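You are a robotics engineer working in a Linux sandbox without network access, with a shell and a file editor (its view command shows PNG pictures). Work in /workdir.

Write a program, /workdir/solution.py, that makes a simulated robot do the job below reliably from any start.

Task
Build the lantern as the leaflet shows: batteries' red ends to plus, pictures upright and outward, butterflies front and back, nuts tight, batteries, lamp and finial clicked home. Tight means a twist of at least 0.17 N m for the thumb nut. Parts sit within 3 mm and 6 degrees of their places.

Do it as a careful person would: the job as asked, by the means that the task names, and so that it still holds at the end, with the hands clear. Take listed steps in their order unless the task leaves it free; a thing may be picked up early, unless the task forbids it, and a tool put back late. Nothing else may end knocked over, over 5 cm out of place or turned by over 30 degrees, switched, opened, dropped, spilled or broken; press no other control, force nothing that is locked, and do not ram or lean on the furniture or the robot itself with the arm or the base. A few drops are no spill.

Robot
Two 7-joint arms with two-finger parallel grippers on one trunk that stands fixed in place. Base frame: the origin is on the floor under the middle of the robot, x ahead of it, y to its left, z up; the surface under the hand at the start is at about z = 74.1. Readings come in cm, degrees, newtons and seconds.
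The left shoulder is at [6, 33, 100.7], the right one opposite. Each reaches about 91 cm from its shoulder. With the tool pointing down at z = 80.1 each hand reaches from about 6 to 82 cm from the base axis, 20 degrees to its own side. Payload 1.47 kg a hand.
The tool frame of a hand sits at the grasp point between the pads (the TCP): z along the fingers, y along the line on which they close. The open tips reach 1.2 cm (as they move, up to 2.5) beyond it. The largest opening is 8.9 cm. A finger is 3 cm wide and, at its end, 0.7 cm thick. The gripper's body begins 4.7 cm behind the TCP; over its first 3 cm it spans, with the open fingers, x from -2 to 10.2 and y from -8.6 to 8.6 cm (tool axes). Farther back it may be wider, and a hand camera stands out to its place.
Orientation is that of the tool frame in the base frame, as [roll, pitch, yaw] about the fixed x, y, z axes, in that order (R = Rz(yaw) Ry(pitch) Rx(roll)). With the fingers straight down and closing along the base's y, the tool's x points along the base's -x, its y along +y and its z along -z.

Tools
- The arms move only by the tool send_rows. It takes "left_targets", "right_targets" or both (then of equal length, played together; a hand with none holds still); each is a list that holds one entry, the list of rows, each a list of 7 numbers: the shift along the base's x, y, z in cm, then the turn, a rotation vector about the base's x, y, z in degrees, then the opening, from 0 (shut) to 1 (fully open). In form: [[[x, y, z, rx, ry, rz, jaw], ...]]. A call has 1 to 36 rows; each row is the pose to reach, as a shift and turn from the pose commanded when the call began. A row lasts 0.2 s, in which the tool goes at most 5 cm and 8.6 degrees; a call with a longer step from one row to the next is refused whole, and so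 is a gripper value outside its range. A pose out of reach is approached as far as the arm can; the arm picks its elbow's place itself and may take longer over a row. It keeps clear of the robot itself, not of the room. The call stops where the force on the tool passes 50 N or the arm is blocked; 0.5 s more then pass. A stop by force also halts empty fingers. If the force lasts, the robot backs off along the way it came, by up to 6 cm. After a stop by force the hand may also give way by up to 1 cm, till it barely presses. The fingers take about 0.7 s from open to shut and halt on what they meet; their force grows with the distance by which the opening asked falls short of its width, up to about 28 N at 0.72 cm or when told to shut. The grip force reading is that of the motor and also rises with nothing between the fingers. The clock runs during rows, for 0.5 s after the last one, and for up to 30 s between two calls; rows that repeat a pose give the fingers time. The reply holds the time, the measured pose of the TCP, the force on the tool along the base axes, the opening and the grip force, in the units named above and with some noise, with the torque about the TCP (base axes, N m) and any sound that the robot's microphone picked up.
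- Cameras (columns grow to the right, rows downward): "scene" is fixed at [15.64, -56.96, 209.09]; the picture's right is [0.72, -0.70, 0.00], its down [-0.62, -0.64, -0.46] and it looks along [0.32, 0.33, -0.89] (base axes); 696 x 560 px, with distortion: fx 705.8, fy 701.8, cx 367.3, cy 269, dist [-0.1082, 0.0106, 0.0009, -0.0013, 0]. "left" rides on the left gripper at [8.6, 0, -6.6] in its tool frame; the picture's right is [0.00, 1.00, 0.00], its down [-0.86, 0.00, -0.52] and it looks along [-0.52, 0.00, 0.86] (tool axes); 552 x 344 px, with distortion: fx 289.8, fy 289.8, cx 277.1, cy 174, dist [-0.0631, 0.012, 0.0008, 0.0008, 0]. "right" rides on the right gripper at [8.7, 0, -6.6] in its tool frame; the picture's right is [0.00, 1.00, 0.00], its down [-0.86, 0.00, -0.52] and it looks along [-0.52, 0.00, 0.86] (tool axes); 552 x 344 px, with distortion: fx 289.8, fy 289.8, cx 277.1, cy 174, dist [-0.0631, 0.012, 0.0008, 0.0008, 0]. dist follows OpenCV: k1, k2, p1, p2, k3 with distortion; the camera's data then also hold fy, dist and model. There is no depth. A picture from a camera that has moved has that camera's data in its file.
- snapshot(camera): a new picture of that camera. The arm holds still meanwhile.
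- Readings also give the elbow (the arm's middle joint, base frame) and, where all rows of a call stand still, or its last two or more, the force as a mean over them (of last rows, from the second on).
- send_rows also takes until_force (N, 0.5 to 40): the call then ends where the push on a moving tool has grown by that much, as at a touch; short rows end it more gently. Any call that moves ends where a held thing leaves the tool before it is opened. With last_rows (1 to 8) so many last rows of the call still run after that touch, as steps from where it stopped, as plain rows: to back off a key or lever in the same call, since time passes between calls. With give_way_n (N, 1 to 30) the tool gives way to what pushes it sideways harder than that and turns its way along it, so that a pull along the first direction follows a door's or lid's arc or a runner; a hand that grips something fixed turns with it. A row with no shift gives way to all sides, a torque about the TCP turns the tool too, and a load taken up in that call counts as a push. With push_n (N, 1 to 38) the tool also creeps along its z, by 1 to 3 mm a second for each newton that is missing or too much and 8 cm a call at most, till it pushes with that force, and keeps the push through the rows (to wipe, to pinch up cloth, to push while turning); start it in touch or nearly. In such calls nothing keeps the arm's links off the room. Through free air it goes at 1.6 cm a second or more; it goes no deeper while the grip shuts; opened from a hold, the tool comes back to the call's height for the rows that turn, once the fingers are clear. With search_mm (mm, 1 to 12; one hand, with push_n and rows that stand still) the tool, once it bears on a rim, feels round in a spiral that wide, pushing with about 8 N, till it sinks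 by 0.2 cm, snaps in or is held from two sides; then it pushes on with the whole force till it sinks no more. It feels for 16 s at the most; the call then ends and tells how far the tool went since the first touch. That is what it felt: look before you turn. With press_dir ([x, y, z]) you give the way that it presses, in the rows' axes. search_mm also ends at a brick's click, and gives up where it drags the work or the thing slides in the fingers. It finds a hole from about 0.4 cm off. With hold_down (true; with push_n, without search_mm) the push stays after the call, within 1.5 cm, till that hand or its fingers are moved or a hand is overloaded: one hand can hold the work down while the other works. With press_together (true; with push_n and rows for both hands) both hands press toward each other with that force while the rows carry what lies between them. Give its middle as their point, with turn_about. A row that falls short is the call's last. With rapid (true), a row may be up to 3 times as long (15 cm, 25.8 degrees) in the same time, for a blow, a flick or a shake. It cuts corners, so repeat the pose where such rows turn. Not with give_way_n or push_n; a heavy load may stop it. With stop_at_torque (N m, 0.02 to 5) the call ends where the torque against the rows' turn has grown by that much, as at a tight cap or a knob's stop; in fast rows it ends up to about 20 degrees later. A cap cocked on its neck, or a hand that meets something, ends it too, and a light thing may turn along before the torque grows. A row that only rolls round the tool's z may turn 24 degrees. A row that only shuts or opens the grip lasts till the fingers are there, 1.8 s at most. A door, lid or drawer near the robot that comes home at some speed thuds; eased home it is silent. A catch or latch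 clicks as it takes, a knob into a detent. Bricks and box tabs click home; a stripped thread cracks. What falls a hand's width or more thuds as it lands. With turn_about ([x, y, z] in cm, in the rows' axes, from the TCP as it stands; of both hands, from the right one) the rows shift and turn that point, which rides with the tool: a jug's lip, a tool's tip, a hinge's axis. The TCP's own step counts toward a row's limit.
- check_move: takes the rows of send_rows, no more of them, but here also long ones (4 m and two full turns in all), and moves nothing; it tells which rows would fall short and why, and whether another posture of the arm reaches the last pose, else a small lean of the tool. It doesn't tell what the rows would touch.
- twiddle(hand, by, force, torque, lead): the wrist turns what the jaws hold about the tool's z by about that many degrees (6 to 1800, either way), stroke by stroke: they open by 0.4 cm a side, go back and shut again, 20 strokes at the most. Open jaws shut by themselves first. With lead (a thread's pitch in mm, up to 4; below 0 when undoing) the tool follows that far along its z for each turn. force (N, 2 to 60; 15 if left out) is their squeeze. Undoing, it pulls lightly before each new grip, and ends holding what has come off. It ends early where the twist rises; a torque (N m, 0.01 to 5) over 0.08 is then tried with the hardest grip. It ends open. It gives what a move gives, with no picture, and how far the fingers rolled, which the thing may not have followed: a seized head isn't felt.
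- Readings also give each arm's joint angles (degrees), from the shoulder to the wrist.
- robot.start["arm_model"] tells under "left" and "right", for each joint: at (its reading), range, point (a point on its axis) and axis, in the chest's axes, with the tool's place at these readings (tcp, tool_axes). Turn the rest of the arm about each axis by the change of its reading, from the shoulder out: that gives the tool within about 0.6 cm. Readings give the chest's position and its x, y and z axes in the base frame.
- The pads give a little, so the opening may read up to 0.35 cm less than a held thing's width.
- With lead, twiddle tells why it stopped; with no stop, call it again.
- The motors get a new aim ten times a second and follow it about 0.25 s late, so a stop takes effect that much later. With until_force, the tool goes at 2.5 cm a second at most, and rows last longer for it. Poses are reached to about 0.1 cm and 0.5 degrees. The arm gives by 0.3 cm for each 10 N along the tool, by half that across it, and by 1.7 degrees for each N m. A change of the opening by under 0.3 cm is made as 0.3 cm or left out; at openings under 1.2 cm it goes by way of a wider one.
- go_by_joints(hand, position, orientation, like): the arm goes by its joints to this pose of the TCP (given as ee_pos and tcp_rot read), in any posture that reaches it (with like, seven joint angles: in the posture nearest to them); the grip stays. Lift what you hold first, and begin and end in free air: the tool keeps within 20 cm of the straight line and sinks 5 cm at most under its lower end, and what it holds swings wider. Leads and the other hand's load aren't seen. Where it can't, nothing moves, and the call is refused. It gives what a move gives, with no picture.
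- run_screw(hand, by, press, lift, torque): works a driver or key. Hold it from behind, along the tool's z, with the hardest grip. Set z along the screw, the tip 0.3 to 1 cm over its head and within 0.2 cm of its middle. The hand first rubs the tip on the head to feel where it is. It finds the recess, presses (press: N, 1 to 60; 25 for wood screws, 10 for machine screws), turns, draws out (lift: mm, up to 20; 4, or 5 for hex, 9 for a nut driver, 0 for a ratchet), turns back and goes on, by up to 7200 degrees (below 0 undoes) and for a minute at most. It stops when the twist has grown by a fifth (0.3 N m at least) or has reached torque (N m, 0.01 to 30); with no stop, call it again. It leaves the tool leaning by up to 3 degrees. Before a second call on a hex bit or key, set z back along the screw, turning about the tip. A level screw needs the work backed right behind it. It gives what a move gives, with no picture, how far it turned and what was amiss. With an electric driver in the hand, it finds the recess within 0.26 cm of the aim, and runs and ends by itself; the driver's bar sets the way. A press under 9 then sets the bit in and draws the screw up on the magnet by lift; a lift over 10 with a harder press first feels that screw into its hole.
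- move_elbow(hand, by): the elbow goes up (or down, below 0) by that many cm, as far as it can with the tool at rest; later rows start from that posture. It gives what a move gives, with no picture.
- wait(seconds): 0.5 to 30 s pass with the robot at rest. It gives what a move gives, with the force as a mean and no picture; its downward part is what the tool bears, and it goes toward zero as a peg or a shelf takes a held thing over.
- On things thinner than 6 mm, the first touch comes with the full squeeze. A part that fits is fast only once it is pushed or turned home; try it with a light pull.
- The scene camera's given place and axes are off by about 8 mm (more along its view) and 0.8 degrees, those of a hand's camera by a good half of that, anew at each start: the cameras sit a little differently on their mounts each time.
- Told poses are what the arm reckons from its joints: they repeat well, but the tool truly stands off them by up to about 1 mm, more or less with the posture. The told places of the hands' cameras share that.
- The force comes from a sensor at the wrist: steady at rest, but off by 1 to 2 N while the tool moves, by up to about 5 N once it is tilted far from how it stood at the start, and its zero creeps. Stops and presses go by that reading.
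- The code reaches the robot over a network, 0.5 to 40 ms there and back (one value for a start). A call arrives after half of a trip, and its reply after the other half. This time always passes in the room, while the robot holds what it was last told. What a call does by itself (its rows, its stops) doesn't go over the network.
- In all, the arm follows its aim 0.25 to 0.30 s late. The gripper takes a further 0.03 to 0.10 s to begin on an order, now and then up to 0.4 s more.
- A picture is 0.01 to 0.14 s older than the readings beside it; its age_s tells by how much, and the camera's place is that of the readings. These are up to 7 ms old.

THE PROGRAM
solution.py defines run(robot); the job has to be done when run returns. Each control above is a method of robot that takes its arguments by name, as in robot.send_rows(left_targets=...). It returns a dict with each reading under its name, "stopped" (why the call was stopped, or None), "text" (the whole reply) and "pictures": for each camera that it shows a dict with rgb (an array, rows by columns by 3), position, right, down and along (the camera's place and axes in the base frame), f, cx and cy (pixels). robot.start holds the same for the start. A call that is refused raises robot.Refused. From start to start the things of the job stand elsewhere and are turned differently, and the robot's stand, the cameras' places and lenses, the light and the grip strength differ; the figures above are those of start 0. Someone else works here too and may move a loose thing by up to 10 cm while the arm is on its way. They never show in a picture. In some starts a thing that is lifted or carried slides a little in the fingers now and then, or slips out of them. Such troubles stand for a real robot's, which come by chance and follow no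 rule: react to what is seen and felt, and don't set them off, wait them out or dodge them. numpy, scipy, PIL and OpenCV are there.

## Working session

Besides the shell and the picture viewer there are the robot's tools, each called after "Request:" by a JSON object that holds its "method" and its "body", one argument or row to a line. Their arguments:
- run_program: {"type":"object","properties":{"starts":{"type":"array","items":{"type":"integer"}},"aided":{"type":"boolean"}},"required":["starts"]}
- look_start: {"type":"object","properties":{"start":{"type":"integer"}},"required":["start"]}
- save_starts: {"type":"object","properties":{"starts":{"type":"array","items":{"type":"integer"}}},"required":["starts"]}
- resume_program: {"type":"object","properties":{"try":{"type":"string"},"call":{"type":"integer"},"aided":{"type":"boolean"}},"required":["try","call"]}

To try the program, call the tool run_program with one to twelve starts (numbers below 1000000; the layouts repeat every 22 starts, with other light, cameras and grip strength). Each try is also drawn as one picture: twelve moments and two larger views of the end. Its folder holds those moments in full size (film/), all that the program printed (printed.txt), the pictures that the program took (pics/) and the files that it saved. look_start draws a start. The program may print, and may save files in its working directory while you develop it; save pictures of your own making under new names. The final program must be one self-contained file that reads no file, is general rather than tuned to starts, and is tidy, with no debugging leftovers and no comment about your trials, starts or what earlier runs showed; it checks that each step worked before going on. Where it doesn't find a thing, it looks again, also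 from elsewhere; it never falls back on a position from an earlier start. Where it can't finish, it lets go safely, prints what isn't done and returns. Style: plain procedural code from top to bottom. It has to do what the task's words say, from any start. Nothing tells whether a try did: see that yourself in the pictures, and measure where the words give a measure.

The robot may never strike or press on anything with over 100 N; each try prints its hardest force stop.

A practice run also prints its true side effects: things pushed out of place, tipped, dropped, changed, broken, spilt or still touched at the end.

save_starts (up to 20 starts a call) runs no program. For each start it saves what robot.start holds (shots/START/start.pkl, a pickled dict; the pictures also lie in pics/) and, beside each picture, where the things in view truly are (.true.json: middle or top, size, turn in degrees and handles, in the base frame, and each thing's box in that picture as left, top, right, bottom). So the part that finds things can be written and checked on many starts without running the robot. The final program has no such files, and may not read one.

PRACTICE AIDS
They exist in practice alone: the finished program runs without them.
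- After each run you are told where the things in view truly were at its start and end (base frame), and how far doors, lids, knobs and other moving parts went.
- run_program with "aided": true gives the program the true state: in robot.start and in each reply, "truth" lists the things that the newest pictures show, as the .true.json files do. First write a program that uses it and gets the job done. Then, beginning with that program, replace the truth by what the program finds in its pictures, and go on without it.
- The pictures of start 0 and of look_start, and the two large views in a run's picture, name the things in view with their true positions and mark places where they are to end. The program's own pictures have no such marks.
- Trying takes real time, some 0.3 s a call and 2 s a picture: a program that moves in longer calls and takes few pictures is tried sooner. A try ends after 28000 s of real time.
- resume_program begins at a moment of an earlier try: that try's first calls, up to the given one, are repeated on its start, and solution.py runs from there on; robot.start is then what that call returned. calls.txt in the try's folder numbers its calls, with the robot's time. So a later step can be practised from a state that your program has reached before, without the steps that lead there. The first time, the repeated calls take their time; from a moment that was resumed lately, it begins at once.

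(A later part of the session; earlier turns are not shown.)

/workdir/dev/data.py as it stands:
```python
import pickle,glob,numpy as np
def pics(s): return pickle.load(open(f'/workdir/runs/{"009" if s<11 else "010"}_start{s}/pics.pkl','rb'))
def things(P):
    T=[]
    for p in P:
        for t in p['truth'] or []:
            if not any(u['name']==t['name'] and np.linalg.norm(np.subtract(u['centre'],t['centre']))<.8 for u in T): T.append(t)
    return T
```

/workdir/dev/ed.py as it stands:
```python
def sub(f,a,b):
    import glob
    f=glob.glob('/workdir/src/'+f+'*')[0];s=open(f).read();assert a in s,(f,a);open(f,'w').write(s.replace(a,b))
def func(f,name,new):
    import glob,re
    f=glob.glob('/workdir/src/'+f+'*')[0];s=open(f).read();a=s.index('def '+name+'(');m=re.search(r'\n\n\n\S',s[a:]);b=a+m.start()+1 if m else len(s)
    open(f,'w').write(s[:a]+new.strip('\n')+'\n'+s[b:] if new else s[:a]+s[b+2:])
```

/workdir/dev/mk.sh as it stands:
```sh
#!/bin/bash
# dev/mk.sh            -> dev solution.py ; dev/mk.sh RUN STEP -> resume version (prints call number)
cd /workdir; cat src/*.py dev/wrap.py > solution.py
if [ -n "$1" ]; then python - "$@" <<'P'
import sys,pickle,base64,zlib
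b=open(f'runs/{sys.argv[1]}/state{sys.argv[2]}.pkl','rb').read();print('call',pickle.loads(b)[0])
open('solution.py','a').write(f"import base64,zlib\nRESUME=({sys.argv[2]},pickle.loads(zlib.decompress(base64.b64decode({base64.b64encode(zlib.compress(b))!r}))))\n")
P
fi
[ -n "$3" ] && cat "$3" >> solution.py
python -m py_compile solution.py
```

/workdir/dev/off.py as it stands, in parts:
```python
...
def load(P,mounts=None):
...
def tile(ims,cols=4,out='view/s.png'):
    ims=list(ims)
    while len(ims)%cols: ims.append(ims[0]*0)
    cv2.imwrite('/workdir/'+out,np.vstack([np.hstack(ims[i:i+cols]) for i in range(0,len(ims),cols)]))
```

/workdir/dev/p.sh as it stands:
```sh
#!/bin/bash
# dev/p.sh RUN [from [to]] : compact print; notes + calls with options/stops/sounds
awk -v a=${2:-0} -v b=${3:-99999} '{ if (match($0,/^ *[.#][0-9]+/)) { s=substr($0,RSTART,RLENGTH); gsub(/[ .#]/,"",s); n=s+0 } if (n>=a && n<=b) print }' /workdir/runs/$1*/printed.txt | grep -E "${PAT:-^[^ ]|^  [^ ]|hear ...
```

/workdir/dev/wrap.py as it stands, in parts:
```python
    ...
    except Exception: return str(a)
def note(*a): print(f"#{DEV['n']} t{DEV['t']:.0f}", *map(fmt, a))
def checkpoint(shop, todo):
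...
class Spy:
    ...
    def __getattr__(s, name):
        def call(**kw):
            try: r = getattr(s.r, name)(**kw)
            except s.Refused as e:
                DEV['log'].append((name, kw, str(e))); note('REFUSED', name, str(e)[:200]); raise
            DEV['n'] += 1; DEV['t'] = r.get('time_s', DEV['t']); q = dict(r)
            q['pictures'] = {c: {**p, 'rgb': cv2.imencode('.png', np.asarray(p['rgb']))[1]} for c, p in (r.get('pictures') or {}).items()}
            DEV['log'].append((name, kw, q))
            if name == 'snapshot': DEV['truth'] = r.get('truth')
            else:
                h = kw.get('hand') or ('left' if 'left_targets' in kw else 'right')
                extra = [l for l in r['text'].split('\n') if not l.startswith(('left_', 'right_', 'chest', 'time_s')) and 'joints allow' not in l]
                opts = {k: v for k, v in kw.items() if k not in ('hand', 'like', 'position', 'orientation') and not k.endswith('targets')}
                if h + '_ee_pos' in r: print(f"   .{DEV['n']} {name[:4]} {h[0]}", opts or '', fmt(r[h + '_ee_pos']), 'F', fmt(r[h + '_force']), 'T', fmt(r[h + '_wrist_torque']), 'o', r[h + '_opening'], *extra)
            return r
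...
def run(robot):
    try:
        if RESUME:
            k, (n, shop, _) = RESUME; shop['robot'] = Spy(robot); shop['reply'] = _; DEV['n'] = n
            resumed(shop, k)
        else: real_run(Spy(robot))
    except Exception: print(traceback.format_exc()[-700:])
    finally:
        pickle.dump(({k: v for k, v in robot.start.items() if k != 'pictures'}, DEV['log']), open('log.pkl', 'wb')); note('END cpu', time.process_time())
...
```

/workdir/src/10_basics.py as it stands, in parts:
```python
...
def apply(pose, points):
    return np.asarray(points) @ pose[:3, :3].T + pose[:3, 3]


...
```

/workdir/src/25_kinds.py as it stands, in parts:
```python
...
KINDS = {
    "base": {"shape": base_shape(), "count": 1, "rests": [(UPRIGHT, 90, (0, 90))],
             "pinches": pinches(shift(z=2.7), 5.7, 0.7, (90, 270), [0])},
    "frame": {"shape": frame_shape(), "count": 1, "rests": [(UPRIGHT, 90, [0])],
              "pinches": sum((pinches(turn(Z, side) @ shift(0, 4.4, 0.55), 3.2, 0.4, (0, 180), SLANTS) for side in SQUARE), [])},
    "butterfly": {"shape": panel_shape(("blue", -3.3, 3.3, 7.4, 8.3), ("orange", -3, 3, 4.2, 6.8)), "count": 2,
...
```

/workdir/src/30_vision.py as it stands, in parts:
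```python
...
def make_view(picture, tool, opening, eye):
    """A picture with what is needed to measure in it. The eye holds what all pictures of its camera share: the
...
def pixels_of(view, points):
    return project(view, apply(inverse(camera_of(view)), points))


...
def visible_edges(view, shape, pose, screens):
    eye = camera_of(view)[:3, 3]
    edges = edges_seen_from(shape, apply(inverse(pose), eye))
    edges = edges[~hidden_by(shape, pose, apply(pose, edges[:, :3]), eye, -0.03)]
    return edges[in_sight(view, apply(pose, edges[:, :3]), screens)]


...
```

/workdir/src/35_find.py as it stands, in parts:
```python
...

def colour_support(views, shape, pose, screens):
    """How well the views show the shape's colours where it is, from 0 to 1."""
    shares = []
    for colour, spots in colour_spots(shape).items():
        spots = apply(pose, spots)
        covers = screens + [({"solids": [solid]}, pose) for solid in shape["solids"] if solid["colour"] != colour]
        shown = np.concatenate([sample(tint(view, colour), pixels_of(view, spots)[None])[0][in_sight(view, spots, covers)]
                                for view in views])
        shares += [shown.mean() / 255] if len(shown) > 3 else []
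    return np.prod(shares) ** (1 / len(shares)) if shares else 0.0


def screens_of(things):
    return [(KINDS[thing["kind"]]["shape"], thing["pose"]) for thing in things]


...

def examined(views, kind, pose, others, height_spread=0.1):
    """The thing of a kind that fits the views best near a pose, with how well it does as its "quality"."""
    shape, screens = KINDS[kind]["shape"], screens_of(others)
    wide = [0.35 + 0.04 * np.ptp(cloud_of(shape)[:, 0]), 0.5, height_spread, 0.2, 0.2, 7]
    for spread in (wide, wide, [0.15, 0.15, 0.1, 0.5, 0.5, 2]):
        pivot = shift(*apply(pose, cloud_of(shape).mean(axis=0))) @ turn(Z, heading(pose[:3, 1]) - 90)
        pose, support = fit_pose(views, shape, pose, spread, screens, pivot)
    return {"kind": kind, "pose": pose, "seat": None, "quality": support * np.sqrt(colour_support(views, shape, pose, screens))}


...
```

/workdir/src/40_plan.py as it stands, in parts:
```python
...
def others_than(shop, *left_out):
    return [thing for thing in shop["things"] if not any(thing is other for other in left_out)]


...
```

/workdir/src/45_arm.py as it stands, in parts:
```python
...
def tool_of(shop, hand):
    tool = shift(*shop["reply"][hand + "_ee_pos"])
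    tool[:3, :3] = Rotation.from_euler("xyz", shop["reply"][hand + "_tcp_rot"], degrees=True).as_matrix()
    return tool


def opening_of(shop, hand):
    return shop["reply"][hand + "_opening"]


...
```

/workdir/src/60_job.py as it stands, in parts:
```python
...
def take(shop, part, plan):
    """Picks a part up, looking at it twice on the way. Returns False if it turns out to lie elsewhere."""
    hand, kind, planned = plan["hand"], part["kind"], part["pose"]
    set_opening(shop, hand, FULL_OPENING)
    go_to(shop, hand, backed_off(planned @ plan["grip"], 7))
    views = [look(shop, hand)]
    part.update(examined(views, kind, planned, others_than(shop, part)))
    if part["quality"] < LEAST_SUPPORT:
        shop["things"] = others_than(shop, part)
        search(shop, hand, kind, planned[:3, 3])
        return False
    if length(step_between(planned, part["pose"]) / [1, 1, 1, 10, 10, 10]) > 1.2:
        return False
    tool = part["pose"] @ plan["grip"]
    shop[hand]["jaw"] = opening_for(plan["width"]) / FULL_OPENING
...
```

Request:
{"method": "run_program", "body": {
  "starts": [0,1,4,6],
  "aided": true
}}

```text
start 0: the program ran to its end; ended at 502 s after 316 calls; force stops 0; side effects: none; picture: runs/014_start0/film.png
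truly, at the start (base frame, cm): lantern base middle [39.8, -11.0, 80.6], turned -8.0 degrees; amber shade middle [60.8, -4.4, 76.7], turned 40.0 degrees; grooved post middle [47.6, 11.7, 78.7], turned -132.0 degrees; grooved post middle [43.9, 1.9, 78.7], turned -79.0 degrees; grooved post middle [68.8, 16.2, 78.7], turned -118.0 degrees; grooved post middle [59.8, 9.3, 78.7], turned -66.0 degrees; butterfly panel middle [70.5, -13.4, 79.1], turned -82.0 degrees; tulip panel middle [69.0, -2.9, 79.1], turned -82.0 degrees; butterfly panel middle [75.6, -2.0, 79.1], turned -82.0 degrees; tulip panel middle [77.1, -12.5, 79.1], turned -82.0 degrees; top frame middle [74.0, -27.2, 74.6], turned -81.0 degrees; lantern roof middle [58.8, -53.4, 76.7], turned -139.0 degrees; battery middle [83.4, 9.9, 74.8], turned 63.0 degrees; battery middle [58.1, -16.0, 74.8], turned 137.0 degrees; lamp unit middle [71.3, -40.6, 76.5], turned 99.0 degrees; thumb nut middle [51.4, -29.4, 74.8], turned -73.0 degrees
truly, at the end (base frame, cm): lantern base middle [38.1, -14.4, 80.6], turned -45.0 degrees; amber shade middle [38.1, -14.4, 80.9], turned -53.0 degrees; grooved post middle [38.1, -20.9, 80.1], turned 136.0 degrees; grooved post middle [31.6, -14.5, 80.1], turned 135.0 degrees; grooved post middle [38.0, -8.0, 80.1], turned -44.0 degrees; grooved post middle [44.6, -14.3, 80.1], turned -134.0 degrees; butterfly panel middle [70.5, -13.4, 79.1], turned -82.0 degrees; tulip panel middle [69.0, -2.9, 79.1], turned -82.0 degrees; butterfly panel middle [75.6, -2.0, 79.1], turned -82.0 degrees; tulip panel middle [77.1, -12.5, 79.1], turned -82.0 degrees; top frame middle [74.0, -27.2, 74.6], turned -81.0 degrees; lantern roof middle [58.8, -53.4, 76.7], turned -139.0 degrees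; lamp unit middle [38.1, -14.4, 78.4], turned 135.0 degrees; thumb nut middle [51.4, -29.4, 74.8], turned -73.0 degrees; thumb nut middle [59.0, -32.6, 74.8], turned -52.0 degrees; thumb nut middle [45.7, -41.8, 74.8], turned -64.0 degrees
 .272 send r  [70.37 -13.46 90.69] F [0.0 -0.5 -0.2] T [0.06 -0.01 0.02] o 8.88
   .273 go_b r  [70.56 -23.21 96.3] F [0.4 -0.1 -0.2] T [0.01 0.04 0.02] o 8.88
   .275 go_b r  [61.98 -8.47 96.2] F [0.3 -0.5 -0.1] T [0.06 0.04 0.01] o 8.88
#276 t437 plan butterfly right 6.46 0.87 7.8
   .277 send r  [62.01 -8.49 96.26] F [0.2 -0.7 -0.1] T [0.1 0.01 0.03] o 8.88
   .278 go_b r  [70.29 -13.45 90.76] F [-0.6 -0.6 -0.1] T [0.08 -0.11 0.01] o 8.88
   .280 send r  [70.32 -13.5 90.76] F [-0.2 -0.4 -0.2] T [0.05 -0.04 0.01] o 8.88
   .281 go_b r  [70.48 -23.12 96.23] F [0.0 -0.4 -0.3] T [0.06 -0.01 0.01] o 8.88
   .283 go_b r  [61.91 -8.39 96.22] F [0.3 -0.2 0.2] T [0.02 0.04 0.01] o 8.88
#284 t450 plan butterfly right 6.47 0.93 7.8
   .285 send r  [61.93 -8.41 96.23] F [0.3 -0.3 0.2] T [0.04 0.03 0.02] o 8.88
   .286 go_b r  [70.3 -13.54 90.77] F [0.1 -0.4 -0.2] T [0.04 0.01 0.02] o 8.88
   .288 send r  [70.29 -13.51 90.79] F [0.2 -0.3 -0.2] T [0.03 0.01 0.01] o 8.88
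   .289 go_b r  [70.44 -23.19 96.25] F [0.0 -0.5 0.0] T [0.06 -0.02 0.01] o 8.88
   .291 go_b r  [61.9 -8.44 96.23] F [0.1 -0.7 -0.2] T [0.09 -0.02 0.02] o 8.88
#292 t463 plan butterfly right 6.46 0.87 7.8
   .293 send r  [61.9 -8.44 96.24] F [0.1 -0.7 -0.2] T [0.09 -0.01 0.01] o 8.88
   .294 go_b r  [70.33 -13.52 90.81] F [0.2 -0.6 0.0] T [0.08 0.01 0.01] o 8.88
   .296 send r  [70.3 -13.51 90.76] F [0.0 -0.6 0.1] T [0.09 -0.01 0.01] o 8.88
   .297 go_b r  [70.47 -23.22 96.24] F [0.0 -0.4 -0.2] T [0.05 -0.02 0.01] o 8.88
   .299 go_b r  [62.01 -8.44 96.21] F [0.2 -0.6 -0.2] T [0.08 0.01 0.01] o 8.88
#300 t476 plan butterfly right 6.42 0.96 7.8
   .301 send r  [62.02 -8.45 96.22] F [0.2 -0.6 -0.1] T [0.07 0.02 0.02] o 8.88
   .302 go_b r  [70.34 -13.48 90.84] F [-0.1 -0.4 0.0] T [0.06 -0.02 0.01] o 8.88
   .304 send r  [70.3 -13.47 90.78] F [-0.2 -0.5 -0.3] T [0.06 -0.05 0.01] o 8.88
   .305 go_b r  [70.47 -23.2 96.25] F [0.1 -0.6 -0.2] T [0.08 0.0 0.02] o 8.88
   .307 go_b r  [61.96 -8.44 96.24] F [0.0 -0.7 -0.2] T [0.1 -0.01 0.02] o 8.88
#308 t489 plan butterfly right 6.48 0.91 7.8
   .309 send r  [61.98 -8.45 96.24] F [-0.1 -0.6 0.0] T [0.07 -0.03 0.02] o 8.88
   .310 go_b r  [70.35 -13.48 90.77] F [0.1 -0.4 0.0] T [0.05 0.0 0.01] o 8.88
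   .312 send r  [70.35 -13.49 90.79] F [0.1 -0.4 0.0] T [0.05 0.0 0.01] o 8.88
   .313 go_b r  [70.42 -23.18 96.25] F [0.4 -0.7 -0.4] T [0.09 0.05 0.02] o 8.88
   .315 go_b r  [61.95 -8.51 96.26] F [0.1 -1.0 -0.2] T [0.13 -0.01 0.02] o 8.88
#316 t502 END cpu 30.66

start 1: the program ran to its end; ended at 496 s after 317 calls; force stops 0; side effects: none; picture: runs/014_start1/film.png
truly, at the start (base frame, cm): lantern base middle [51.6, -2.2, 80.9], turned 155.0 degrees; amber shade middle [64.3, 4.5, 77.1], turned 171.0 degrees; grooved post middle [49.6, 10.3, 79.1], turned -86.0 degrees; grooved post middle [53.5, 29.6, 79.1], turned -78.0 degrees; grooved post middle [48.7, 23.6, 79.1], turned -64.0 degrees; grooved post middle [57.9, 32.7, 79.1], turned -42.0 degrees; butterfly panel middle [72.6, 14.6, 79.5], turned -62.0 degrees; tulip panel middle [67.7, 24.0, 79.5], turned -62.0 degrees; butterfly panel middle [73.6, 27.1, 79.5], turned -62.0 degrees; tulip panel middle [78.5, 17.7, 79.5], turned -62.0 degrees; top frame middle [81.8, -16.3, 75.0], turned -85.0 degrees; lantern roof middle [78.2, -37.1, 77.0], turned -120.0 degrees; battery middle [42.0, 26.3, 75.2], turned 115.0 degrees; battery middle [49.5, 16.0, 75.2], turned -73.0 degrees; lamp unit middle [54.8, -23.4, 76.9], turned 0.0 degrees; thumb nut middle [67.8, -14.5, 75.2], turned -157.0 degrees
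truly, at the end (base frame, cm): lantern base middle [40.1, 0.2, 80.9], turned 136.0 degrees; amber shade middle [40.2, 0.2, 81.2], turned 16.0 degrees; grooved post middle [46.7, 0.2, 80.5], turned 136.0 degrees; grooved post middle [33.7, 0.1, 80.5], turned -44.0 degrees; grooved post middle [40.1, 6.7, 80.5], turned 136.0 degrees; grooved post middle [40.2, -6.3, 80.5], turned -134.0 degrees; butterfly panel middle [43.4, 3.6, 80.7], turned 136.0 degrees; tulip panel middle [67.7, 24.0, 79.5], turned -62.0 degrees; butterfly panel middle [73.6, 27.1, 79.5], turned -62.0 degrees; tulip panel middle [78.5, 17.7, 79.5], turned -62.0 degrees; top frame middle [81.8, -16.3, 75.0], turned -85.0 degrees; lantern roof middle [78.2, -37.1, 77.0], turned -120.0 degrees; lamp unit middle [40.1, 0.2, 78.7], turned -45.0 degrees; thumb nut middle [67.8, -14.5, 75.2], turned -157.0 degrees; thumb nut middle [64.0, -27.0, 75.2], turned -93.0 degrees; thumb nut middle [65.7, -21.8, 75.2], turned -79.0 degrees
[67.57 23.99 91.27] F [-0.1 0.1 0.0] T [-0.03 0.01 0.0] o 8.89
   .273 send l  [67.56 24.01 91.29] F [0.0 -0.2 -0.1] T [0.01 0.01 0.01] o 8.89
   .274 go_b l  [62.74 32.6 96.66] F [0.0 0.0 0.1] T [-0.02 0.01 0.0] o 8.89
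   .276 go_b l  [59.19 19.16 96.55] F [-0.1 0.0 -0.2] T [-0.02 0.01 0.0] o 8.89
#277 t423 plan tulip left 5.4 1.37 7.8
   .278 send l  [59.18 19.16 96.54] F [0.1 0.3 -0.1] T [-0.06 0.04 0.0] o 8.89
   .279 go_b l  [67.48 24.04 91.23] F [-0.1 0.2 0.0] T [-0.04 0.0 0.0] o 8.89
   .281 send l  [67.48 24.04 91.23] F [-0.2 0.1 -0.2] T [-0.02 -0.01 0.0] o 8.89
   .282 go_b l  [62.88 32.72 96.6] F [-0.1 0.3 -0.2] T [-0.06 0.0 0.0] o 8.89
   .284 go_b l  [59.24 19.24 96.56] F [-0.1 0.3 -0.1] T [-0.06 0.01 -0.01] o 8.89
#285 t438 plan tulip left 5.32 0.61 7.8
   .286 send l  [59.25 19.25 96.57] F [-0.1 0.1 -0.1] T [-0.03 0.0 0.0] o 8.89
   .287 go_b l  [67.58 23.98 91.18] F [0.1 0.0 0.0] T [-0.01 0.02 0.01] o 8.89
   .289 send l  [67.57 23.97 91.21] F [0.0 0.3 0.1] T [-0.05 0.01 0.01] o 8.89
   .290 go_b l  [62.69 32.62 96.59] F [0.0 0.2 -0.2] T [-0.04 0.02 0.0] o 8.89
   .292 go_b l  [59.13 19.18 96.65] F [0.0 0.2 -0.1] T [-0.03 0.03 -0.01] o 8.89
#293 t452 plan tulip left 5.4 1.42 7.8
   .294 send l  [59.14 19.2 96.64] F [0.1 -0.1 0.0] T [0.01 0.04 -0.01] o 8.89
   .295 go_b l  [67.47 23.97 91.22] F [0.0 0.1 0.0] T [-0.03 0.02 0.0] o 8.89
   .297 send l  [67.46 23.96 91.21] F [-0.1 0.1 0.0] T [-0.02 0.0 0.0] o 8.89
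   .298 go_b l  [62.85 32.69 96.57] F [0.1 0.1 0.1] T [-0.02 0.03 0.0] o 8.89
   .300 go_b l  [59.25 19.24 96.61] F [0.1 0.2 0.0] T [-0.04 0.03 0.0] o 8.89
#301 t467 plan tulip left 5.43 1.72 7.8
   .302 send l  [59.26 19.25 96.62] F [-0.1 0.2 -0.2] T [-0.04 0.01 0.0] o 8.89
   .303 go_b l  [67.53 23.91 91.33] F [0.2 0.2 -0.2] T [-0.05 0.05 0.0] o 8.89
   .305 send l  [67.51 23.94 91.26] F [0.1 0.2 -0.3] T [-0.03 0.02 0.01] o 8.89
   .306 go_b l  [62.94 32.65 96.62] F [0.1 0.3 -0.2] T [-0.06 0.01 0.01] o 8.89
   .308 go_b l  [59.33 19.2 96.61] F [0.0 0.2 0.0] T [-0.05 0.03 0.0] o 8.89
#309 t481 plan tulip left 5.43 1.66 7.8
   .310 send l  [59.34 19.21 96.61] F [0.0 0.2 -0.1] T [-0.04 0.03 0.0] o 8.89
   .311 go_b l  [67.45 24.02 91.17] F [-0.1 0.1 0.1] T [-0.03 0.0 0.01] o 8.89
   .313 send l  [67.45 24.0 91.18] F [0.0 -0.1 0.0] T [0.0 0.02 0.01] o 8.89
   .314 go_b l  [62.95 32.69 96.64] F [0.4 0.3 0.0] T [-0.06 0.07 -0.01] o 8.89
   .316 go_b l  [59.32 19.26 96.58] F [0.3 0.2 -0.1] T [-0.04 0.06 -0.01] o 8.89
#317 t496 END cpu 35.58

start 4: the program ran to its end; ended at 532 s after 367 calls; force stops 0; side effects: none; picture: runs/014_start4/film.png
truly, at the start (base frame, cm): lantern base middle [59.0, 3.9, 81.2], turned 176.0 degrees; amber shade middle [46.9, -5.9, 77.4], turned 16.0 degrees; grooved post middle [46.1, 15.1, 79.4], turned -114.0 degrees; grooved post middle [64.9, 14.9, 79.4], turned -115.0 degrees; grooved post middle [72.6, 28.3, 79.4], turned -125.0 degrees; grooved post middle [57.2, 33.7, 79.4], turned -80.0 degrees; butterfly panel middle [71.1, 9.3, 79.8], turned -95.0 degrees; tulip panel middle [72.0, 19.9, 79.8], turned -95.0 degrees; butterfly panel middle [78.6, 19.4, 79.8], turned -95.0 degrees; tulip panel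 middle [77.7, 8.8, 79.8], turned -95.0 degrees; top frame middle [70.9, -14.4, 75.3], turned -91.0 degrees; lantern roof middle [43.7, -27.1, 77.4], turned 60.0 degrees; battery middle [43.4, 8.2, 75.5], turned -105.0 degrees; battery middle [71.3, -2.9, 75.5], turned 157.0 degrees; lamp unit middle [57.0, -11.6, 77.2], turned -35.0 degrees; thumb nut middle [64.2, -23.3, 75.5], turned 87.0 degrees
truly, at the end (base frame, cm): lantern base middle [33.9, -1.9, 81.2], turned 135.0 degrees; amber shade middle [33.8, -1.9, 81.5], turned 53.0 degrees; grooved post middle [40.3, -2.0, 80.8], turned 135.0 degrees; grooved post middle [33.9, 4.5, 80.8], turned -135.0 degrees; butterfly panel middle [71.1, 9.3, 79.8], turned -95.0 degrees; tulip panel middle [72.0, 19.9, 79.8], turned -95.0 degrees; butterfly panel middle [78.6, 19.4, 79.8], turned -95.0 degrees; tulip panel middle [77.7, 8.8, 79.8], turned -95.0 degrees; top frame middle [70.9, -14.4, 75.3], turned -91.0 degrees; lantern roof middle [43.7, -27.1, 77.4], turned 60.0 degrees; lamp unit middle [33.9, -1.9, 79.0], turned 135.0 degrees; thumb nut middle [64.2, -23.3, 75.5], turned 87.0 degrees; thumb nut middle [58.2, -19.7, 75.5], turned -78.0 degrees; thumb nut middle [53.7, -27.1, 75.5], turned -103.0 degrees; thumb nut middle [59.2, -34.9, 75.5], turned -114.0 degrees; crystal finial middle [69.7, -28.7, 76.5], turned -82.0 degrees
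b l  [71.02 9.36 91.5] F [-0.3 0.0 0.0] T [0.01 -0.04 0.01] o 8.87
   .323 send l  [71.01 9.36 91.48] F [-0.2 0.0 -0.1] T [0.0 -0.02 0.01] o 8.87
   .324 go_b l  [66.37 17.82 97.02] F [0.0 0.0 0.0] T [0.01 0.01 -0.01] o 8.87
   .326 go_b l  [62.83 4.47 97.0] F [-0.3 0.1 -0.1] T [-0.01 -0.04 0.0] o 8.87
#327 t462 plan butterfly left 8.09 1.24 7.8
   .328 send l  [62.83 4.47 96.99] F [-0.3 0.0 0.1] T [0.01 -0.04 0.0] o 8.87
   .329 go_b l  [71.03 9.29 91.84] F [-0.3 -0.1 0.2] T [0.02 -0.04 0.0] o 8.87
   .331 send l  [71.03 9.31 91.84] F [-0.2 0.0 0.2] T [0.01 -0.03 0.0] o 8.87
   .332 go_b l  [66.41 17.93 97.0] F [-0.2 -0.1 0.0] T [0.03 -0.02 0.01] o 8.87
   .334 go_b l  [62.84 4.51 97.0] F [-0.1 0.2 0.0] T [-0.02 -0.02 0.0] o 8.87
#335 t476 plan butterfly left 8.14 1.37 7.8
   .336 send l  [62.82 4.49 96.99] F [0.0 0.1 0.1] T [-0.01 0.01 0.0] o 8.87
   .337 go_b l  [71.0 9.35 91.85] F [-0.1 -0.1 0.1] T [0.02 -0.01 0.01] o 8.87
   .339 send l  [71.01 9.35 91.86] F [-0.2 0.0 -0.1] T [0.0 -0.03 0.01] o 8.87
   .340 go_b l  [66.43 17.89 96.99] F [0.0 -0.3 0.2] T [0.05 0.0 0.0] o 8.87
   .342 go_b l  [62.8 4.44 96.93] F [-0.3 0.0 -0.1] T [0.01 -0.03 -0.01] o 8.87
#343 t490 plan butterfly left 8.07 1.19 7.8
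   .344 send l  [62.83 4.48 96.94] F [-0.2 0.1 -0.2] T [0.0 -0.02 -0.01] o 8.87
   .345 go_b l  [71.1 9.33 91.79] F [-0.2 0.0 0.0] T [0.02 -0.03 0.0] o 8.87
   .347 send l  [71.1 9.34 91.82] F [0.0 -0.1 0.1] T [0.03 0.0 0.0] o 8.87
   .348 go_b l  [66.43 17.83 97.02] F [0.0 0.0 -0.2] T [0.01 0.0 0.0] o 8.87
   .350 go_b l  [62.82 4.39 97.02] F [0.0 0.1 0.0] T [0.01 0.01 0.0] o 8.87
#351 t504 plan butterfly left 8.14 1.66 7.8
   .352 send l  [62.82 4.41 97.02] F [-0.1 0.0 -0.2] T [0.02 -0.01 0.0] o 8.87
   .353 go_b l  [70.94 9.37 91.5] F [-0.2 -0.1 -0.2] T [0.03 -0.04 0.0] o 8.87
   .355 send l  [70.94 9.42 91.49] F [-0.2 -0.2 0.0] T [0.05 -0.02 0.0] o 8.87
   .356 go_b l  [66.42 17.82 96.95] F [0.0 0.0 -0.2] T [0.01 0.01 0.0] o 8.87
   .358 go_b l  [62.82 4.4 97.0] F [0.0 0.0 -0.2] T [0.01 0.0 0.0] o 8.87
#359 t518 plan butterfly left 8.18 1.17 7.8
   .360 send l  [62.82 4.41 96.98] F [0.0 -0.1 -0.1] T [0.03 0.01 0.0] o 8.87
   .361 go_b l  [71.05 9.37 91.77] F [-0.2 -0.1 0.0] T [0.02 -0.03 0.0] o 8.87
   .363 send l  [71.06 9.37 91.78] F [-0.2 -0.1 -0.1] T [0.02 -0.01 0.0] o 8.87
   .364 go_b l  [66.43 17.95 96.98] F [0.0 -0.1 -0.2] T [0.03 0.01 0.0] o 8.87
   .366 go_b l  [62.77 4.59 96.92] F [-0.1 0.1 0.0] T [0.0 -0.01 0.0] o 8.87
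#367 t532 END cpu 33.25

start 6: the program ran to its end; ended at 502 s after 322 calls; force stops 0; side effects: none; picture: runs/014_start6/film.png
truly, at the start (base frame, cm): lantern base middle [63.6, -9.3, 79.7], turned -99.0 degrees; amber shade middle [48.3, -49.9, 75.9], turned 13.0 degrees; grooved post middle [50.9, 9.3, 77.9], turned -128.0 degrees; grooved post middle [59.6, 20.1, 77.9], turned -135.0 degrees; grooved post middle [72.5, 11.4, 77.9], turned -84.0 degrees; grooved post middle [67.1, 22.5, 77.9], turned -75.0 degrees; butterfly panel middle [73.9, -7.6, 78.3], turned -100.0 degrees; tulip panel middle [75.8, 2.9, 78.3], turned -100.0 degrees; butterfly panel middle [82.3, 1.7, 78.3], turned -100.0 degrees; tulip panel middle [80.4, -8.7, 78.3], turned -100.0 degrees; top frame middle [72.7, -28.9, 73.8], turned -100.0 degrees; lantern roof middle [69.1, -51.3, 75.9], turned 169.0 degrees; battery middle [47.3, -21.2, 74.0], turned 122.0 degrees; battery middle [55.0, -20.5, 74.0], turned -64.0 degrees; lamp unit middle [49.7, -7.8, 75.7], turned -163.0 degrees; thumb nut middle [55.3, -33.0, 74.0], turned -100.0 degrees
truly, at the end (base frame, cm): lantern base middle [35.7, 4.2, 79.7], turned -135.0 degrees; amber shade middle [35.7, 4.2, 80.0], turned -167.0 degrees; grooved post middle [35.8, 10.7, 79.3], turned 135.0 degrees; grooved post middle [29.2, 4.2, 79.3], turned 44.0 degrees; grooved post middle [42.2, 4.2, 79.3], turned 45.0 degrees; grooved post middle [35.7, -2.3, 79.3], turned 45.0 degrees; butterfly panel middle [32.5, 7.5, 79.5], turned -135.0 degrees; tulip panel middle [75.8, 2.9, 78.3], turned -100.0 degrees; butterfly panel middle [82.3, 1.7, 78.3], turned -100.0 degrees; tulip panel middle [80.4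, -8.7, 78.3], turned -100.0 degrees; top frame middle [72.7, -28.9, 73.8], turned -100.0 degrees; lantern roof middle [69.1, -51.3, 75.9], turned 169.0 degrees; lamp unit middle [35.7, 4.2, 77.5], turned -135.0 degrees; thumb nut middle [55.3, -33.0, 74.0], turned -100.0 degrees; thumb nut middle [41.9, -35.7, 74.0], turned -77.0 degrees; thumb nut middle [49.1, -37.7, 74.0], turned -89.0 degrees
[0.5 -0.4 -0.5] T [0.03 0.06 0.0] o 8.87
   .280 send l  [73.93 3.17 89.59] F [0.3 -0.3 0.0] T [0.04 0.06 -0.01] o 8.87
   .282 send l  [73.93 3.17 89.6] F [0.4 -0.3 -0.2] T [0.04 0.06 0.0] o 8.87
   .283 go_b l  [65.99 2.92 95.56] F [0.4 -0.4 -0.1] T [0.04 0.09 0.0] o 8.87
#284 t434 plan tulip left 9.7 20.14 7.8
   .285 send l  [66.03 2.9 95.51] F [0.4 -0.3 -0.1] T [0.03 0.08 -0.01] o 8.87
   .286 go_b l  [73.99 3.13 89.73] F [0.4 -0.4 -0.2] T [0.05 0.06 0.0] o 8.87
   .288 send l  [73.97 3.13 89.69] F [0.5 -0.3 -0.2] T [0.04 0.07 0.0] o 8.87
   .289 go_b l  [65.92 2.84 95.48] F [0.5 -0.3 0.0] T [0.02 0.1 0.01] o 8.87
#290 t444 plan tulip left 9.69 20.11 7.8
   .291 send l  [65.92 2.84 95.45] F [0.3 -0.3 -0.1] T [0.03 0.06 0.0] o 8.87
   .292 go_b l  [74.05 3.12 89.76] F [0.2 -0.5 -0.2] T [0.06 0.04 0.02] o 8.87
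   .294 send l  [74.03 3.15 89.71] F [0.3 -0.1 -0.4] T [0.02 0.04 -0.01] o 8.87
   .295 go_b l  [66.0 2.91 95.48] F [0.3 -0.2 -0.1] T [0.01 0.06 0.0] o 8.87
#296 t454 plan tulip left 9.69 20.07 7.8
   .297 send l  [66.0 2.9 95.48] F [0.4 -0.3 -0.2] T [0.02 0.08 0.0] o 8.87
   .298 go_b l  [73.99 3.13 89.8] F [0.3 -0.2 -0.3] T [0.02 0.05 -0.01] o 8.87
   .300 send l  [73.99 3.14 89.77] F [0.2 -0.1 -0.2] T [0.0 0.04 0.0] o 8.87
   .301 go_b l  [65.89 2.84 95.5] F [0.3 -0.2 -0.1] T [0.01 0.06 -0.01] o 8.87
#302 t464 plan tulip left 9.68 19.97 7.8
   .303 send l  [65.9 2.85 95.48] F [0.2 -0.2 -0.1] T [0.01 0.04 0.0] o 8.87
   .304 go_b l  [74.08 3.09 89.95] F [0.1 -0.3 -0.3] T [0.02 0.02 0.01] o 8.87
   .306 send l  [74.09 3.11 89.95] F [0.1 -0.2 -0.3] T [0.01 0.02 0.01] o 8.87
   .307 go_b l  [66.1 2.87 95.48] F [0.8 -0.4 0.0] T [0.04 0.13 0.0] o 8.87
#308 t474 plan tulip left 9.7 20.14 7.8
   .309 send l  [66.01 2.87 95.44] F [0.3 -0.3 -0.1] T [0.03 0.05 0.0] o 8.87
   .310 go_b l  [74.03 3.16 89.78] F [0.2 -0.3 -0.3] T [0.02 0.04 0.0] o 8.87
   .312 send l  [74.03 3.13 89.67] F [0.4 -0.2 -0.2] T [0.03 0.07 -0.01] o 8.87
   .313 go_b l  [65.99 2.88 95.47] F [0.4 -0.2 -0.1] T [0.02 0.08 0.01] o 8.87
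#314 t486 plan tulip left 9.69 20.12 7.8
   .315 send l  [65.99 2.88 95.45] F [0.3 -0.2 -0.2] T [0.02 0.07 0.01] o 8.87
   .316 go_b l  [74.02 3.2 89.85] F [0.4 -0.1 -0.3] T [0.01 0.07 0.0] o 8.87
   .318 send l  [74.0 3.2 89.83] F [0.3 -0.1 -0.3] T [0.01 0.05 -0.01] o 8.87
   .319 go_b l  [65.95 2.84 95.52] F [0.5 0.0 0.0] T [-0.01 0.08 -0.01] o 8.87
   .321 go_b l  [75.78 17.61 92.27] F [0.3 0.1 -0.1] T [-0.03 0.07 -0.04] o 8.87
#322 t502 END cpu 39.72
```

```bash
cd /workdir && python - <<'E'
s=open('dev/wrap.py').read()
s=s.replace("def note(*a): print(","def trace(*a): print(*a, file=open('trace.txt', 'a'))\ndef note(*a): trace(").replace("if h + '_ee_pos' in r: print(","if h + '_ee_pos' in r: trace(").replace("except Exception: print(traceback.format_exc()[-700:])","except Exception: trace(traceback.format_exc()[-1500:]); print(traceback.format_exc()[-150:])")
open('dev/wrap.py','w').write(s)
s=open('dev/p.sh').read().replace("/workdir/runs/$1*/printed.txt","$(ls /workdir/runs/$1*/trace.txt /workdir/runs/$1*/printed.txt 2>/dev/null | tail -1)")
open('dev/p.sh','w').write(s)
E
for s in 0 1 4 6; do echo "--- $s"; PAT='TROUBLE|heard|touch|seated|pushed' dev/p.sh 014_start$s | grep -v push_n | cut -d' ' -f1,3- | tr '\n' ';'; echo; done; PAT=. dev/p.sh 014_start1 225 262; cat dev/off.py
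```

```text
--- 0
#87 touch battery 0.8;#88 pushed 12.0 0.73;#89 pushed 22.0 -0.12;#92 seated battery 0.91 [-0.03 0.03 0.16 -0.28 -0.29 0.32];#129 touch battery 0.69;#130 pushed 12.0 0.65;#131 pushed 22.0 0.04;#132 pushed 30.0 -0.44;#135 seated battery 0.88 [0 0.04 0.17 -0.15 -0.16 0.19];#154 touch lamp 0.17;#155 pushed 12.0 0.15;#156 pushed 22.0 0.02;#159 seated lamp 0.73 [-0.01 0.01 0.04 0 0.04 -0.09];#175 touch shade 0.05;#178 seated shade 0.86 [0 0 -0.01 -0.04 0.14 -0.01];#193 touch post -0.03;#196 seated post 0.73 [-0.01 -0.01 0.05 -0.21 0.03 0.07];#211 touch post 0.06;#214 seated post 0.79 [-0.01 0.05 0 0.29 0.08 0.11];#229 touch post 0.04;#232 seated post 0.75 [0.02 -0.02 0.01 0.08 0.11 0.22];#248 touch post 0.01;#251 seated post 0.84 [0.01 -0.01 0.04 0.25 0.33 -0.12];
--- 1
#89 touch battery 0.96;#90 pushed 12.0 0.79;#91 pushed 22.0 0.1;#92 pushed 30.0 -0.23;#95 seated battery 0.85 [0.07 0.05 0.2 0.11 0.11 -0.23];#114 touch battery 0.4;#115 pushed 12.0 -0.0;#118 seated battery 0.77 [0 -0.03 0.03 0.06 0.06 -0.78];#137 touch lamp 0.18;#138 pushed 12.0 0.15;#139 pushed 22.0 0.0;#142 seated lamp 0.64 [0.02 -0.03 0.1 0.09 0.27 -0.11];#158 touch shade 0.08;#161 seated shade 0.85 [-0.02 -0.01 0.03 0.19 0.19 0];#176 touch post -0.23;#179 seated post 0.61 [0.01 0 -0.13 -0.12 0.17 0.11];#195 touch post -0.18;#198 seated post 0.71 [0 0.01 -0.11 0.03 0.09 0.63];#213 touch post -0.15;#216 seated post 0.62 [0.01 -0.01 -0.06 -0.01 0 0.13];#231 touch post -0.05;#234 seated post 0.82 [0.01 0.03 0.02 0.32 -0.19 0.3];#250 touch butterfly 3.98;#253 seated butterfly 0.72 [-0.08 0.04 -0.19 0.3 -0.06 0.24];
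--- 4
#144 touch battery 0.51;#145 pushed 12.0 0.07;#148 seated battery 0.85 [0.07 0.04 0.03 0.01 0.01 -0.21];  .159 go_b r  [50.34 4.33 89.81] F [0.5 -0.1 -0.3] T [0.01 0.06 -0.03] o 0 heard: thud stopped (right hand): the held thing left the tool;#159 TROUBLE the hand was stopped on its way across;#181 touch battery 0.53;#182 pushed 12.0 0.07;#185 seated battery 0.84 [0.03 -0.03 0.16 0.06 0.06 0.43];#203 touch lamp 0.19;#204 pushed 12.0 0.18;#205 pushed 22.0 0.06;#208 seated lamp 0.81 [0.03 0.04 0.13 0.2 0.11 -0.2];#227 touch shade -0.13;#230 seated shade 0.84 [-0.03 0.03 0.11 -0.11 -0.23 0];#245 touch post -0.32;#248 seated post 0.71 [-0.02 -0.01 -0.15 -0.27 0 -0.16];#264 touch post -0.09;#267 seated post 0.82 [0.06 -0.01 -0.02 0.52 -0.02 -0.02];#282 touch post 0.01;#285 seated post 0.73 [0.01 0.03 0.01 0.07 0.2 0.37];#300 touch post -0.02;#303 seated post 0.66 [0.01 -0.01 -0.02 0.08 -0.07 0.33];
--- 6
#90 touch battery 0.5;#91 pushed 12.0 0.12;#94 seated battery 0.84 [0.05 0.05 0.11 -0.19 0.19 -0.16];#113 touch battery 0.5;#114 pushed 12.0 0.13;#117 seated battery 0.79 [0.08 0.02 0.1 -0.28 0.28 0.33];#136 touch lamp 0.26;#137 pushed 12.0 0.23;#138 pushed 22.0 0.13;#141 seated lamp 0.8 [0.02 -0.02 0.1 0 0.03 0.03];#171 touch shade 0.1;#174 seated shade 0.76 [-0.08 0 -0.03 -0.05 0.29 -0.01];#189 touch post -0.16;#192 seated post 0.7 [0 0.03 -0.15 -0.11 -0.13 -0.43];#208 touch post -0.08;#211 seated post 0.85 [0 -0.01 -0.03 0.2 -0.3 -0.24];#226 touch post -0.08;#229 seated post 0.79 [0.01 0 0 0.08 -0.11 -0.11];#244 touch post -0.07;#247 seated post 0.89 [0.01 0.02 -0.07 0.04 0.01 0.23];#264 touch butterfly 3.95;#267 seated butterfly 0.68 [-0.16 -0.16 -0.04 0.36 0.27 0.79];
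   .225 send l  [57.85 32.79 99.4] F [0 -0.1 -0.5] T [0.02 0.02 0.01] o 2.21
   .226 go_b l  [40.21 -6.32 99.47] F [-0.1 -0.2 -0.3] T [0.03 0 0.0] o 2.21
   .227 send l  [40.28 -6.24 98.74] F [-0.3 0.1 0] T [-0.02 -0.03 0] o 2.21
#228 t343 load post 0.79 [0.02 0.03 -0.01 0.36 0.49 0.36]
#228 t343 lantern 0.66 [0.07 -0.06 0 0.0 0 0.03]
   .229 send l  [40.27 -6.22 98.7] F [-0.4 -0.1 -0.3] T [0.01 -0.04 0] o 2.21
   .230 send l {'until_force': 6} [40.26 -6.23 85.79] F [-0.4 -0.4 -0.4] T [0.03 -0.04 0] o 2.21
   .231 send l {'until_force': 5} [40.25 -6.27 85.16] F [-0.4 -0.4 0.3] T [-0.06 0.02 0.01] o 2.21 STOP
#231 t353 touch post -0.05
   .232 send l  [40.29 -6.15 85.16] F [-0.3 -0.1 0] T [0.01 -0.03 0.02] o 2.73
   .233 send l  [40.25 -6.14 93.16] F [0.2 0.1 0.1] T [-0.02 0.05 0] o 2.73
#234 t356 lantern 0.73 [-0.06 0.05 0.02 0 0 0.01]
#234 t356 seated post 0.82 [0.01 0.03 0.02 0.32 -0.19 0.3]
#234 t356 === STEP 8.0 butterfly cpu 26.36
#234 t356 plan butterfly left 6.13 0.43 7.8
   .235 send l  [40.25 -6.14 93.19] F [-0.1 -0.1 0] T [0.02 0 -0.01] o 8.89
   .236 go_b l  [72.9 14.63 91.28] F [0.1 -0.1 0] T [0.02 0.02 0] o 8.89
   .238 send l  [72.52 14.72 86.59] F [-0.2 0.1 -0.2] T [-0.01 -0.02 0.01] o 8.89
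#239 t360 near butterfly 0.65 0.6 [0.05 -0.03 0.02 0 0.0 -0.1]
   .240 send l {'until_force': 6} [72.69 14.65 84.12] F [0.1 0 -0.4] T [0 0.02 0] o 8.89
   .241 send l  [72.69 14.66 84.11] F [-0.1 -0.2 -0.2] T [0.01 -0.01 0] o 7.85
   .242 send l  [72.66 14.57 87.03] F [0.1 -0.1 -0.5] T [0 0.01 0] o 7.85
   .243 send l  [69.66 15.46 99.53] F [-0.3 0.1 -0.6] T [-0.02 -0.04 0.02] o 7.85
   .244 go_b l  [43.42 3.58 99.48] F [0.2 -0.2 -0.2] T [0.03 0.05 0] o 7.85
   .245 send l  [43.37 3.5 98.29] F [0.1 -0.1 -0.4] T [0 0.03 0] o 7.85
#246 t372 load butterfly 0.74 [0.18 0.01 -0.13 0.1 -1.71 0.01]
#246 t372 lantern 0.61 [0 -0.01 0.08 0 0 0.01]
#246 t372 carrier 0.56 [0 -0.04]
   .247 send l  [43.29 3.36 95.2] F [-0.1 0 -0.4] T [-0.01 -0.01 0.02] o 7.85
#248 t374 load butterfly 0.74 [0.01 -0.01 -0.01 0.03 -0.08 0.02]
#248 t374 lantern 0.61 [0.01 0.02 0.04 0 0 0.07]
#248 t374 carrier 0.59 [0 -0.03]
   .249 send l  [43.17 3.35 95.33] F [-0.1 0 -0.4] T [0 0.01 0.01] o 7.85
   .250 send l {'until_force': 6} [43.19 3.35 89.31] F [0 -0.1 -0.4] T [0.02 0.02 0.01] o 7.85
#250 t378 touch butterfly 3.98
   .251 send l  [43.2 3.34 89.33] F [0.1 -0.2 -0.2] T [0.03 0.03 0.02] o 8.32
   .252 send l  [43.2 3.37 97.31] F [0.1 0 0.1] T [0 0.02 0] o 8.32
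#253 t381 lantern 0.55 [0.01 -0.04 -0.05 0 0 -0.05]
#253 t381 seated butterfly 0.72 [-0.08 0.04 -0.19 0.3 -0.06 0.24]
#253 t381 === STEP 9.0 tulip cpu 27.01
#253 t381 plan tulip left 5.39 1.26 7.8
   .254 send l  [43.2 3.35 97.31] F [0.1 -0.1 -0.1] T [0.02 0.02 0] o 8.89
   .255 go_b l  [67.63 24.04 91.64] F [0.1 -0.2 -0.2] T [0.02 0.03 0] o 8.89
   .257 send l  [67.6 23.96 91.53] F [0.1 -0.1 -0.1] T [0.02 0.03 0] o 8.89
   .258 go_b l  [62.91 32.67 96.56] F [0.2 0.1 -0.2] T [-0.01 0.03 -0.01] o 8.89
   .260 go_b l  [59.28 19.23 96.57] F [0 0.2 -0.1] T [-0.04 0 -0.01] o 8.89
#261 t394 plan tulip left 5.37 1.14 7.8
   .262 send l  [59.29 19.23 96.59] F [-0.1 0.1 -0.1] T [-0.03 0 -0.01] o 8.89
import pickle,time,sys,os,glob
os.environ['OMP_NUM_THREADS']=os.environ['OPENBLAS_NUM_THREADS']='1'
sys.path.insert(0,'/workdir/dev')
for f in sorted(glob.glob('/workdir/src/*.py')): exec(compile(open(f).read(),f,'exec'))
cv2.setNumThreads(1)
import data
np.set_printoptions(precision=2,suppress=True,linewidth=200)
TRUTH=pickle.load(open('/workdir/dev/truth22.pkl','rb'))
def load(P,mounts=None):
    mounts=mounts or {h:np.eye(4) for h in HANDS};V=[]
    tab={h:np.median([p['rgb'][::8,::8] for p in P if p.get('hand','right')==h][:6] or [P[0]['rgb']],(0,1,2)).astype('f4') for h in HANDS}
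    for p in P:
        h=p.get('hand','right')
        if 'tools' in p: T=p['tools'][h]; o=p['openings'][h]
        else: T=shift(*p['tcp'][0]);T[:3,:3]=p['tcp'][1]; o=p.get('opening',8.88)
        v=make_view(p,T,o,dict(mount=mounts[h],table=tab[h]));v.update(hand=h,tag=p['tag'],opening=o);V.append(v)
    return V,mounts
def PP(x,y,z,yaw): return shift(x,y,z)@turn(Z,yaw)
def crop(v,pts,size=400,pad=10,text=''):
    uv=pixels_of(v,pts);c=(uv.min(0)+uv.max(0))/2;r=(uv.max(0)-uv.min(0)).max()/2+pad;k=-size/2/r
    im=cv2.warpAffine(v['image'][:,:,::-1],np.array([[k,0,size/2-k*c[0]],[0,k,size/2-k*c[1]]]),(size,size),flags=cv2.INTER_CUBIC)
    im=(255*(im.clip(0,255)/255)**.7).astype('u1')
    for q in (uv-c)*k+size/2: cv2.circle(im,tuple(np.round(q).astype(int).tolist()),1,(0,255,0),-1)
    cv2.putText(im,text,(3,14),0,.45,(0,255,255),1)
    return im
def tile(ims,cols=4,out='view/s.png'):
    ims=list(ims)
    while len(ims)%cols: ims.append(ims[0]*0)
    cv2.imwrite('/workdir/'+out,np.vstack([np.hstack(ims[i:i+cols]) for i in range(0,len(ims),cols)]))
```

```bash
cd /workdir && cat >> dev/off.py <<'E'
class Log:
    """L=Log('014_start1'); L.state(k) -> shop; L.view(n, shop) -> view of snapshot call n; L.truth(n)"""
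    def __init__(s,run):
        s.dir=glob.glob(f'/workdir/runs/{run}*')[0];s.start,log=pickle.load(open(s.dir+'/log.pkl','rb'));log=[l for l in log if not isinstance(l[2],str)]
        import re
        txt=open(s.dir+('/trace.txt' if os.path.exists(s.dir+'/trace.txt') else '/printed.txt')).read();s.txt=txt
        last=int(re.findall(r'#(\d+) t\d+ END',txt)[-1]);s.calls={last-len(log)+1+i:l for i,l in enumerate(log)}
    def state(s,k):
        n,shop,reply=pickle.load(open(f'{s.dir}/state{k}.pkl','rb'));shop['reply']=reply;return shop
    def reply(s,n):
        while s.calls[n][0]=='snapshot':n-=1
        return s.calls[n][2]
    def view(s,n,shop):
        name,kw,r=s.calls[n];h=kw['camera'];p=dict(r['pictures'][h]);p['rgb']=cv2.imdecode(p['rgb'],-1);q={'reply':s.reply(n)}
        v=make_view(p,tool_of(q,h),opening_of(q,h),shop[h]['eye']);v['hand']=h;return v
    def truth(s,n): return s.calls[n][2].get('truth')
    def snaps(s,a=0,b=1e9): return [n for n,c in s.calls.items() if c[0]=='snapshot' and a<=n<=b]
def drawn(v,things=(),text='',k=1.0):
    im=(255*(v['image'][:,:,::-1].clip(0,255)/255)**.7).astype('u1');im=cv2.resize(im,None,fx=k,fy=k,interpolation=cv2.INTER_CUBIC)
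    for t in things:
        e=visible_edges(v,KINDS[t['kind']]['shape'],t['pose'],screens_of([o for o in things if o is not t]))
        for q in (pixels_of(v,apply(t['pose'],e[:,:3]))+.5)*k-.5: im[int(round(q[1])),int(round(q[0]))]=(0,255,0)
    cv2.putText(im,text,(3,14),0,.5,(0,255,255),1);return im
E
cat > /tmp/a.py <<'E'
exec(open('/workdir/dev/off.py').read())
L=Log('014_start1');S=L.state(9);S8=L.state(8)
tile([drawn(L.view(n,S),s['things'],str(n)) for n,s in ((237,S8),(239,S8),(246,S8),(248,S8),(253,S),(256,S))],2)
E
python /tmp/a.py
```

```text
(no output)
```

View /workdir/view/s.png

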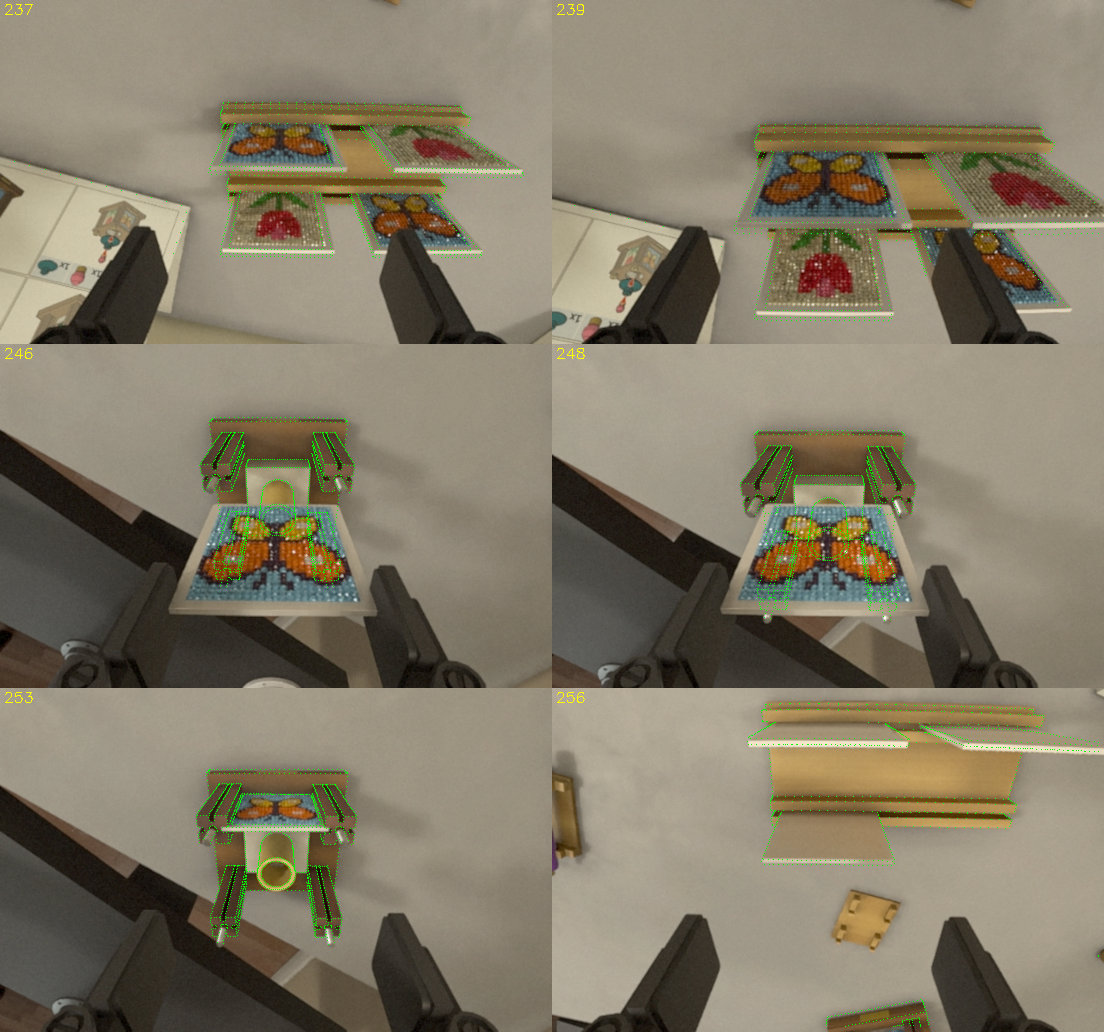

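```bash
cd /workdir
python - <<'E'
exec(open('dev/ed.py').read())
sub('35','def colour_support(views, shape, pose, screens):','def colour_support(views, shape, pose, screens, unseen=0.0):')
sub('35','if shares else 0.0','if shares else unseen')
sub('35','def examined(views, kind, pose, others, height_spread=0.1):','def examined(views, kind, pose, others, height_spread=0.1, unseen=0.0):')
sub('35','np.sqrt(colour_support(views, shape, pose, screens))','np.sqrt(colour_support(views, shape, pose, screens, unseen))')
sub('60','examined(views, kind, planned, others_than(shop, part))','examined(views, kind, planned, others_than(shop, part), unseen=1)')
E
dev/mk.sh 014_start1 9
```

```text
call 253
```

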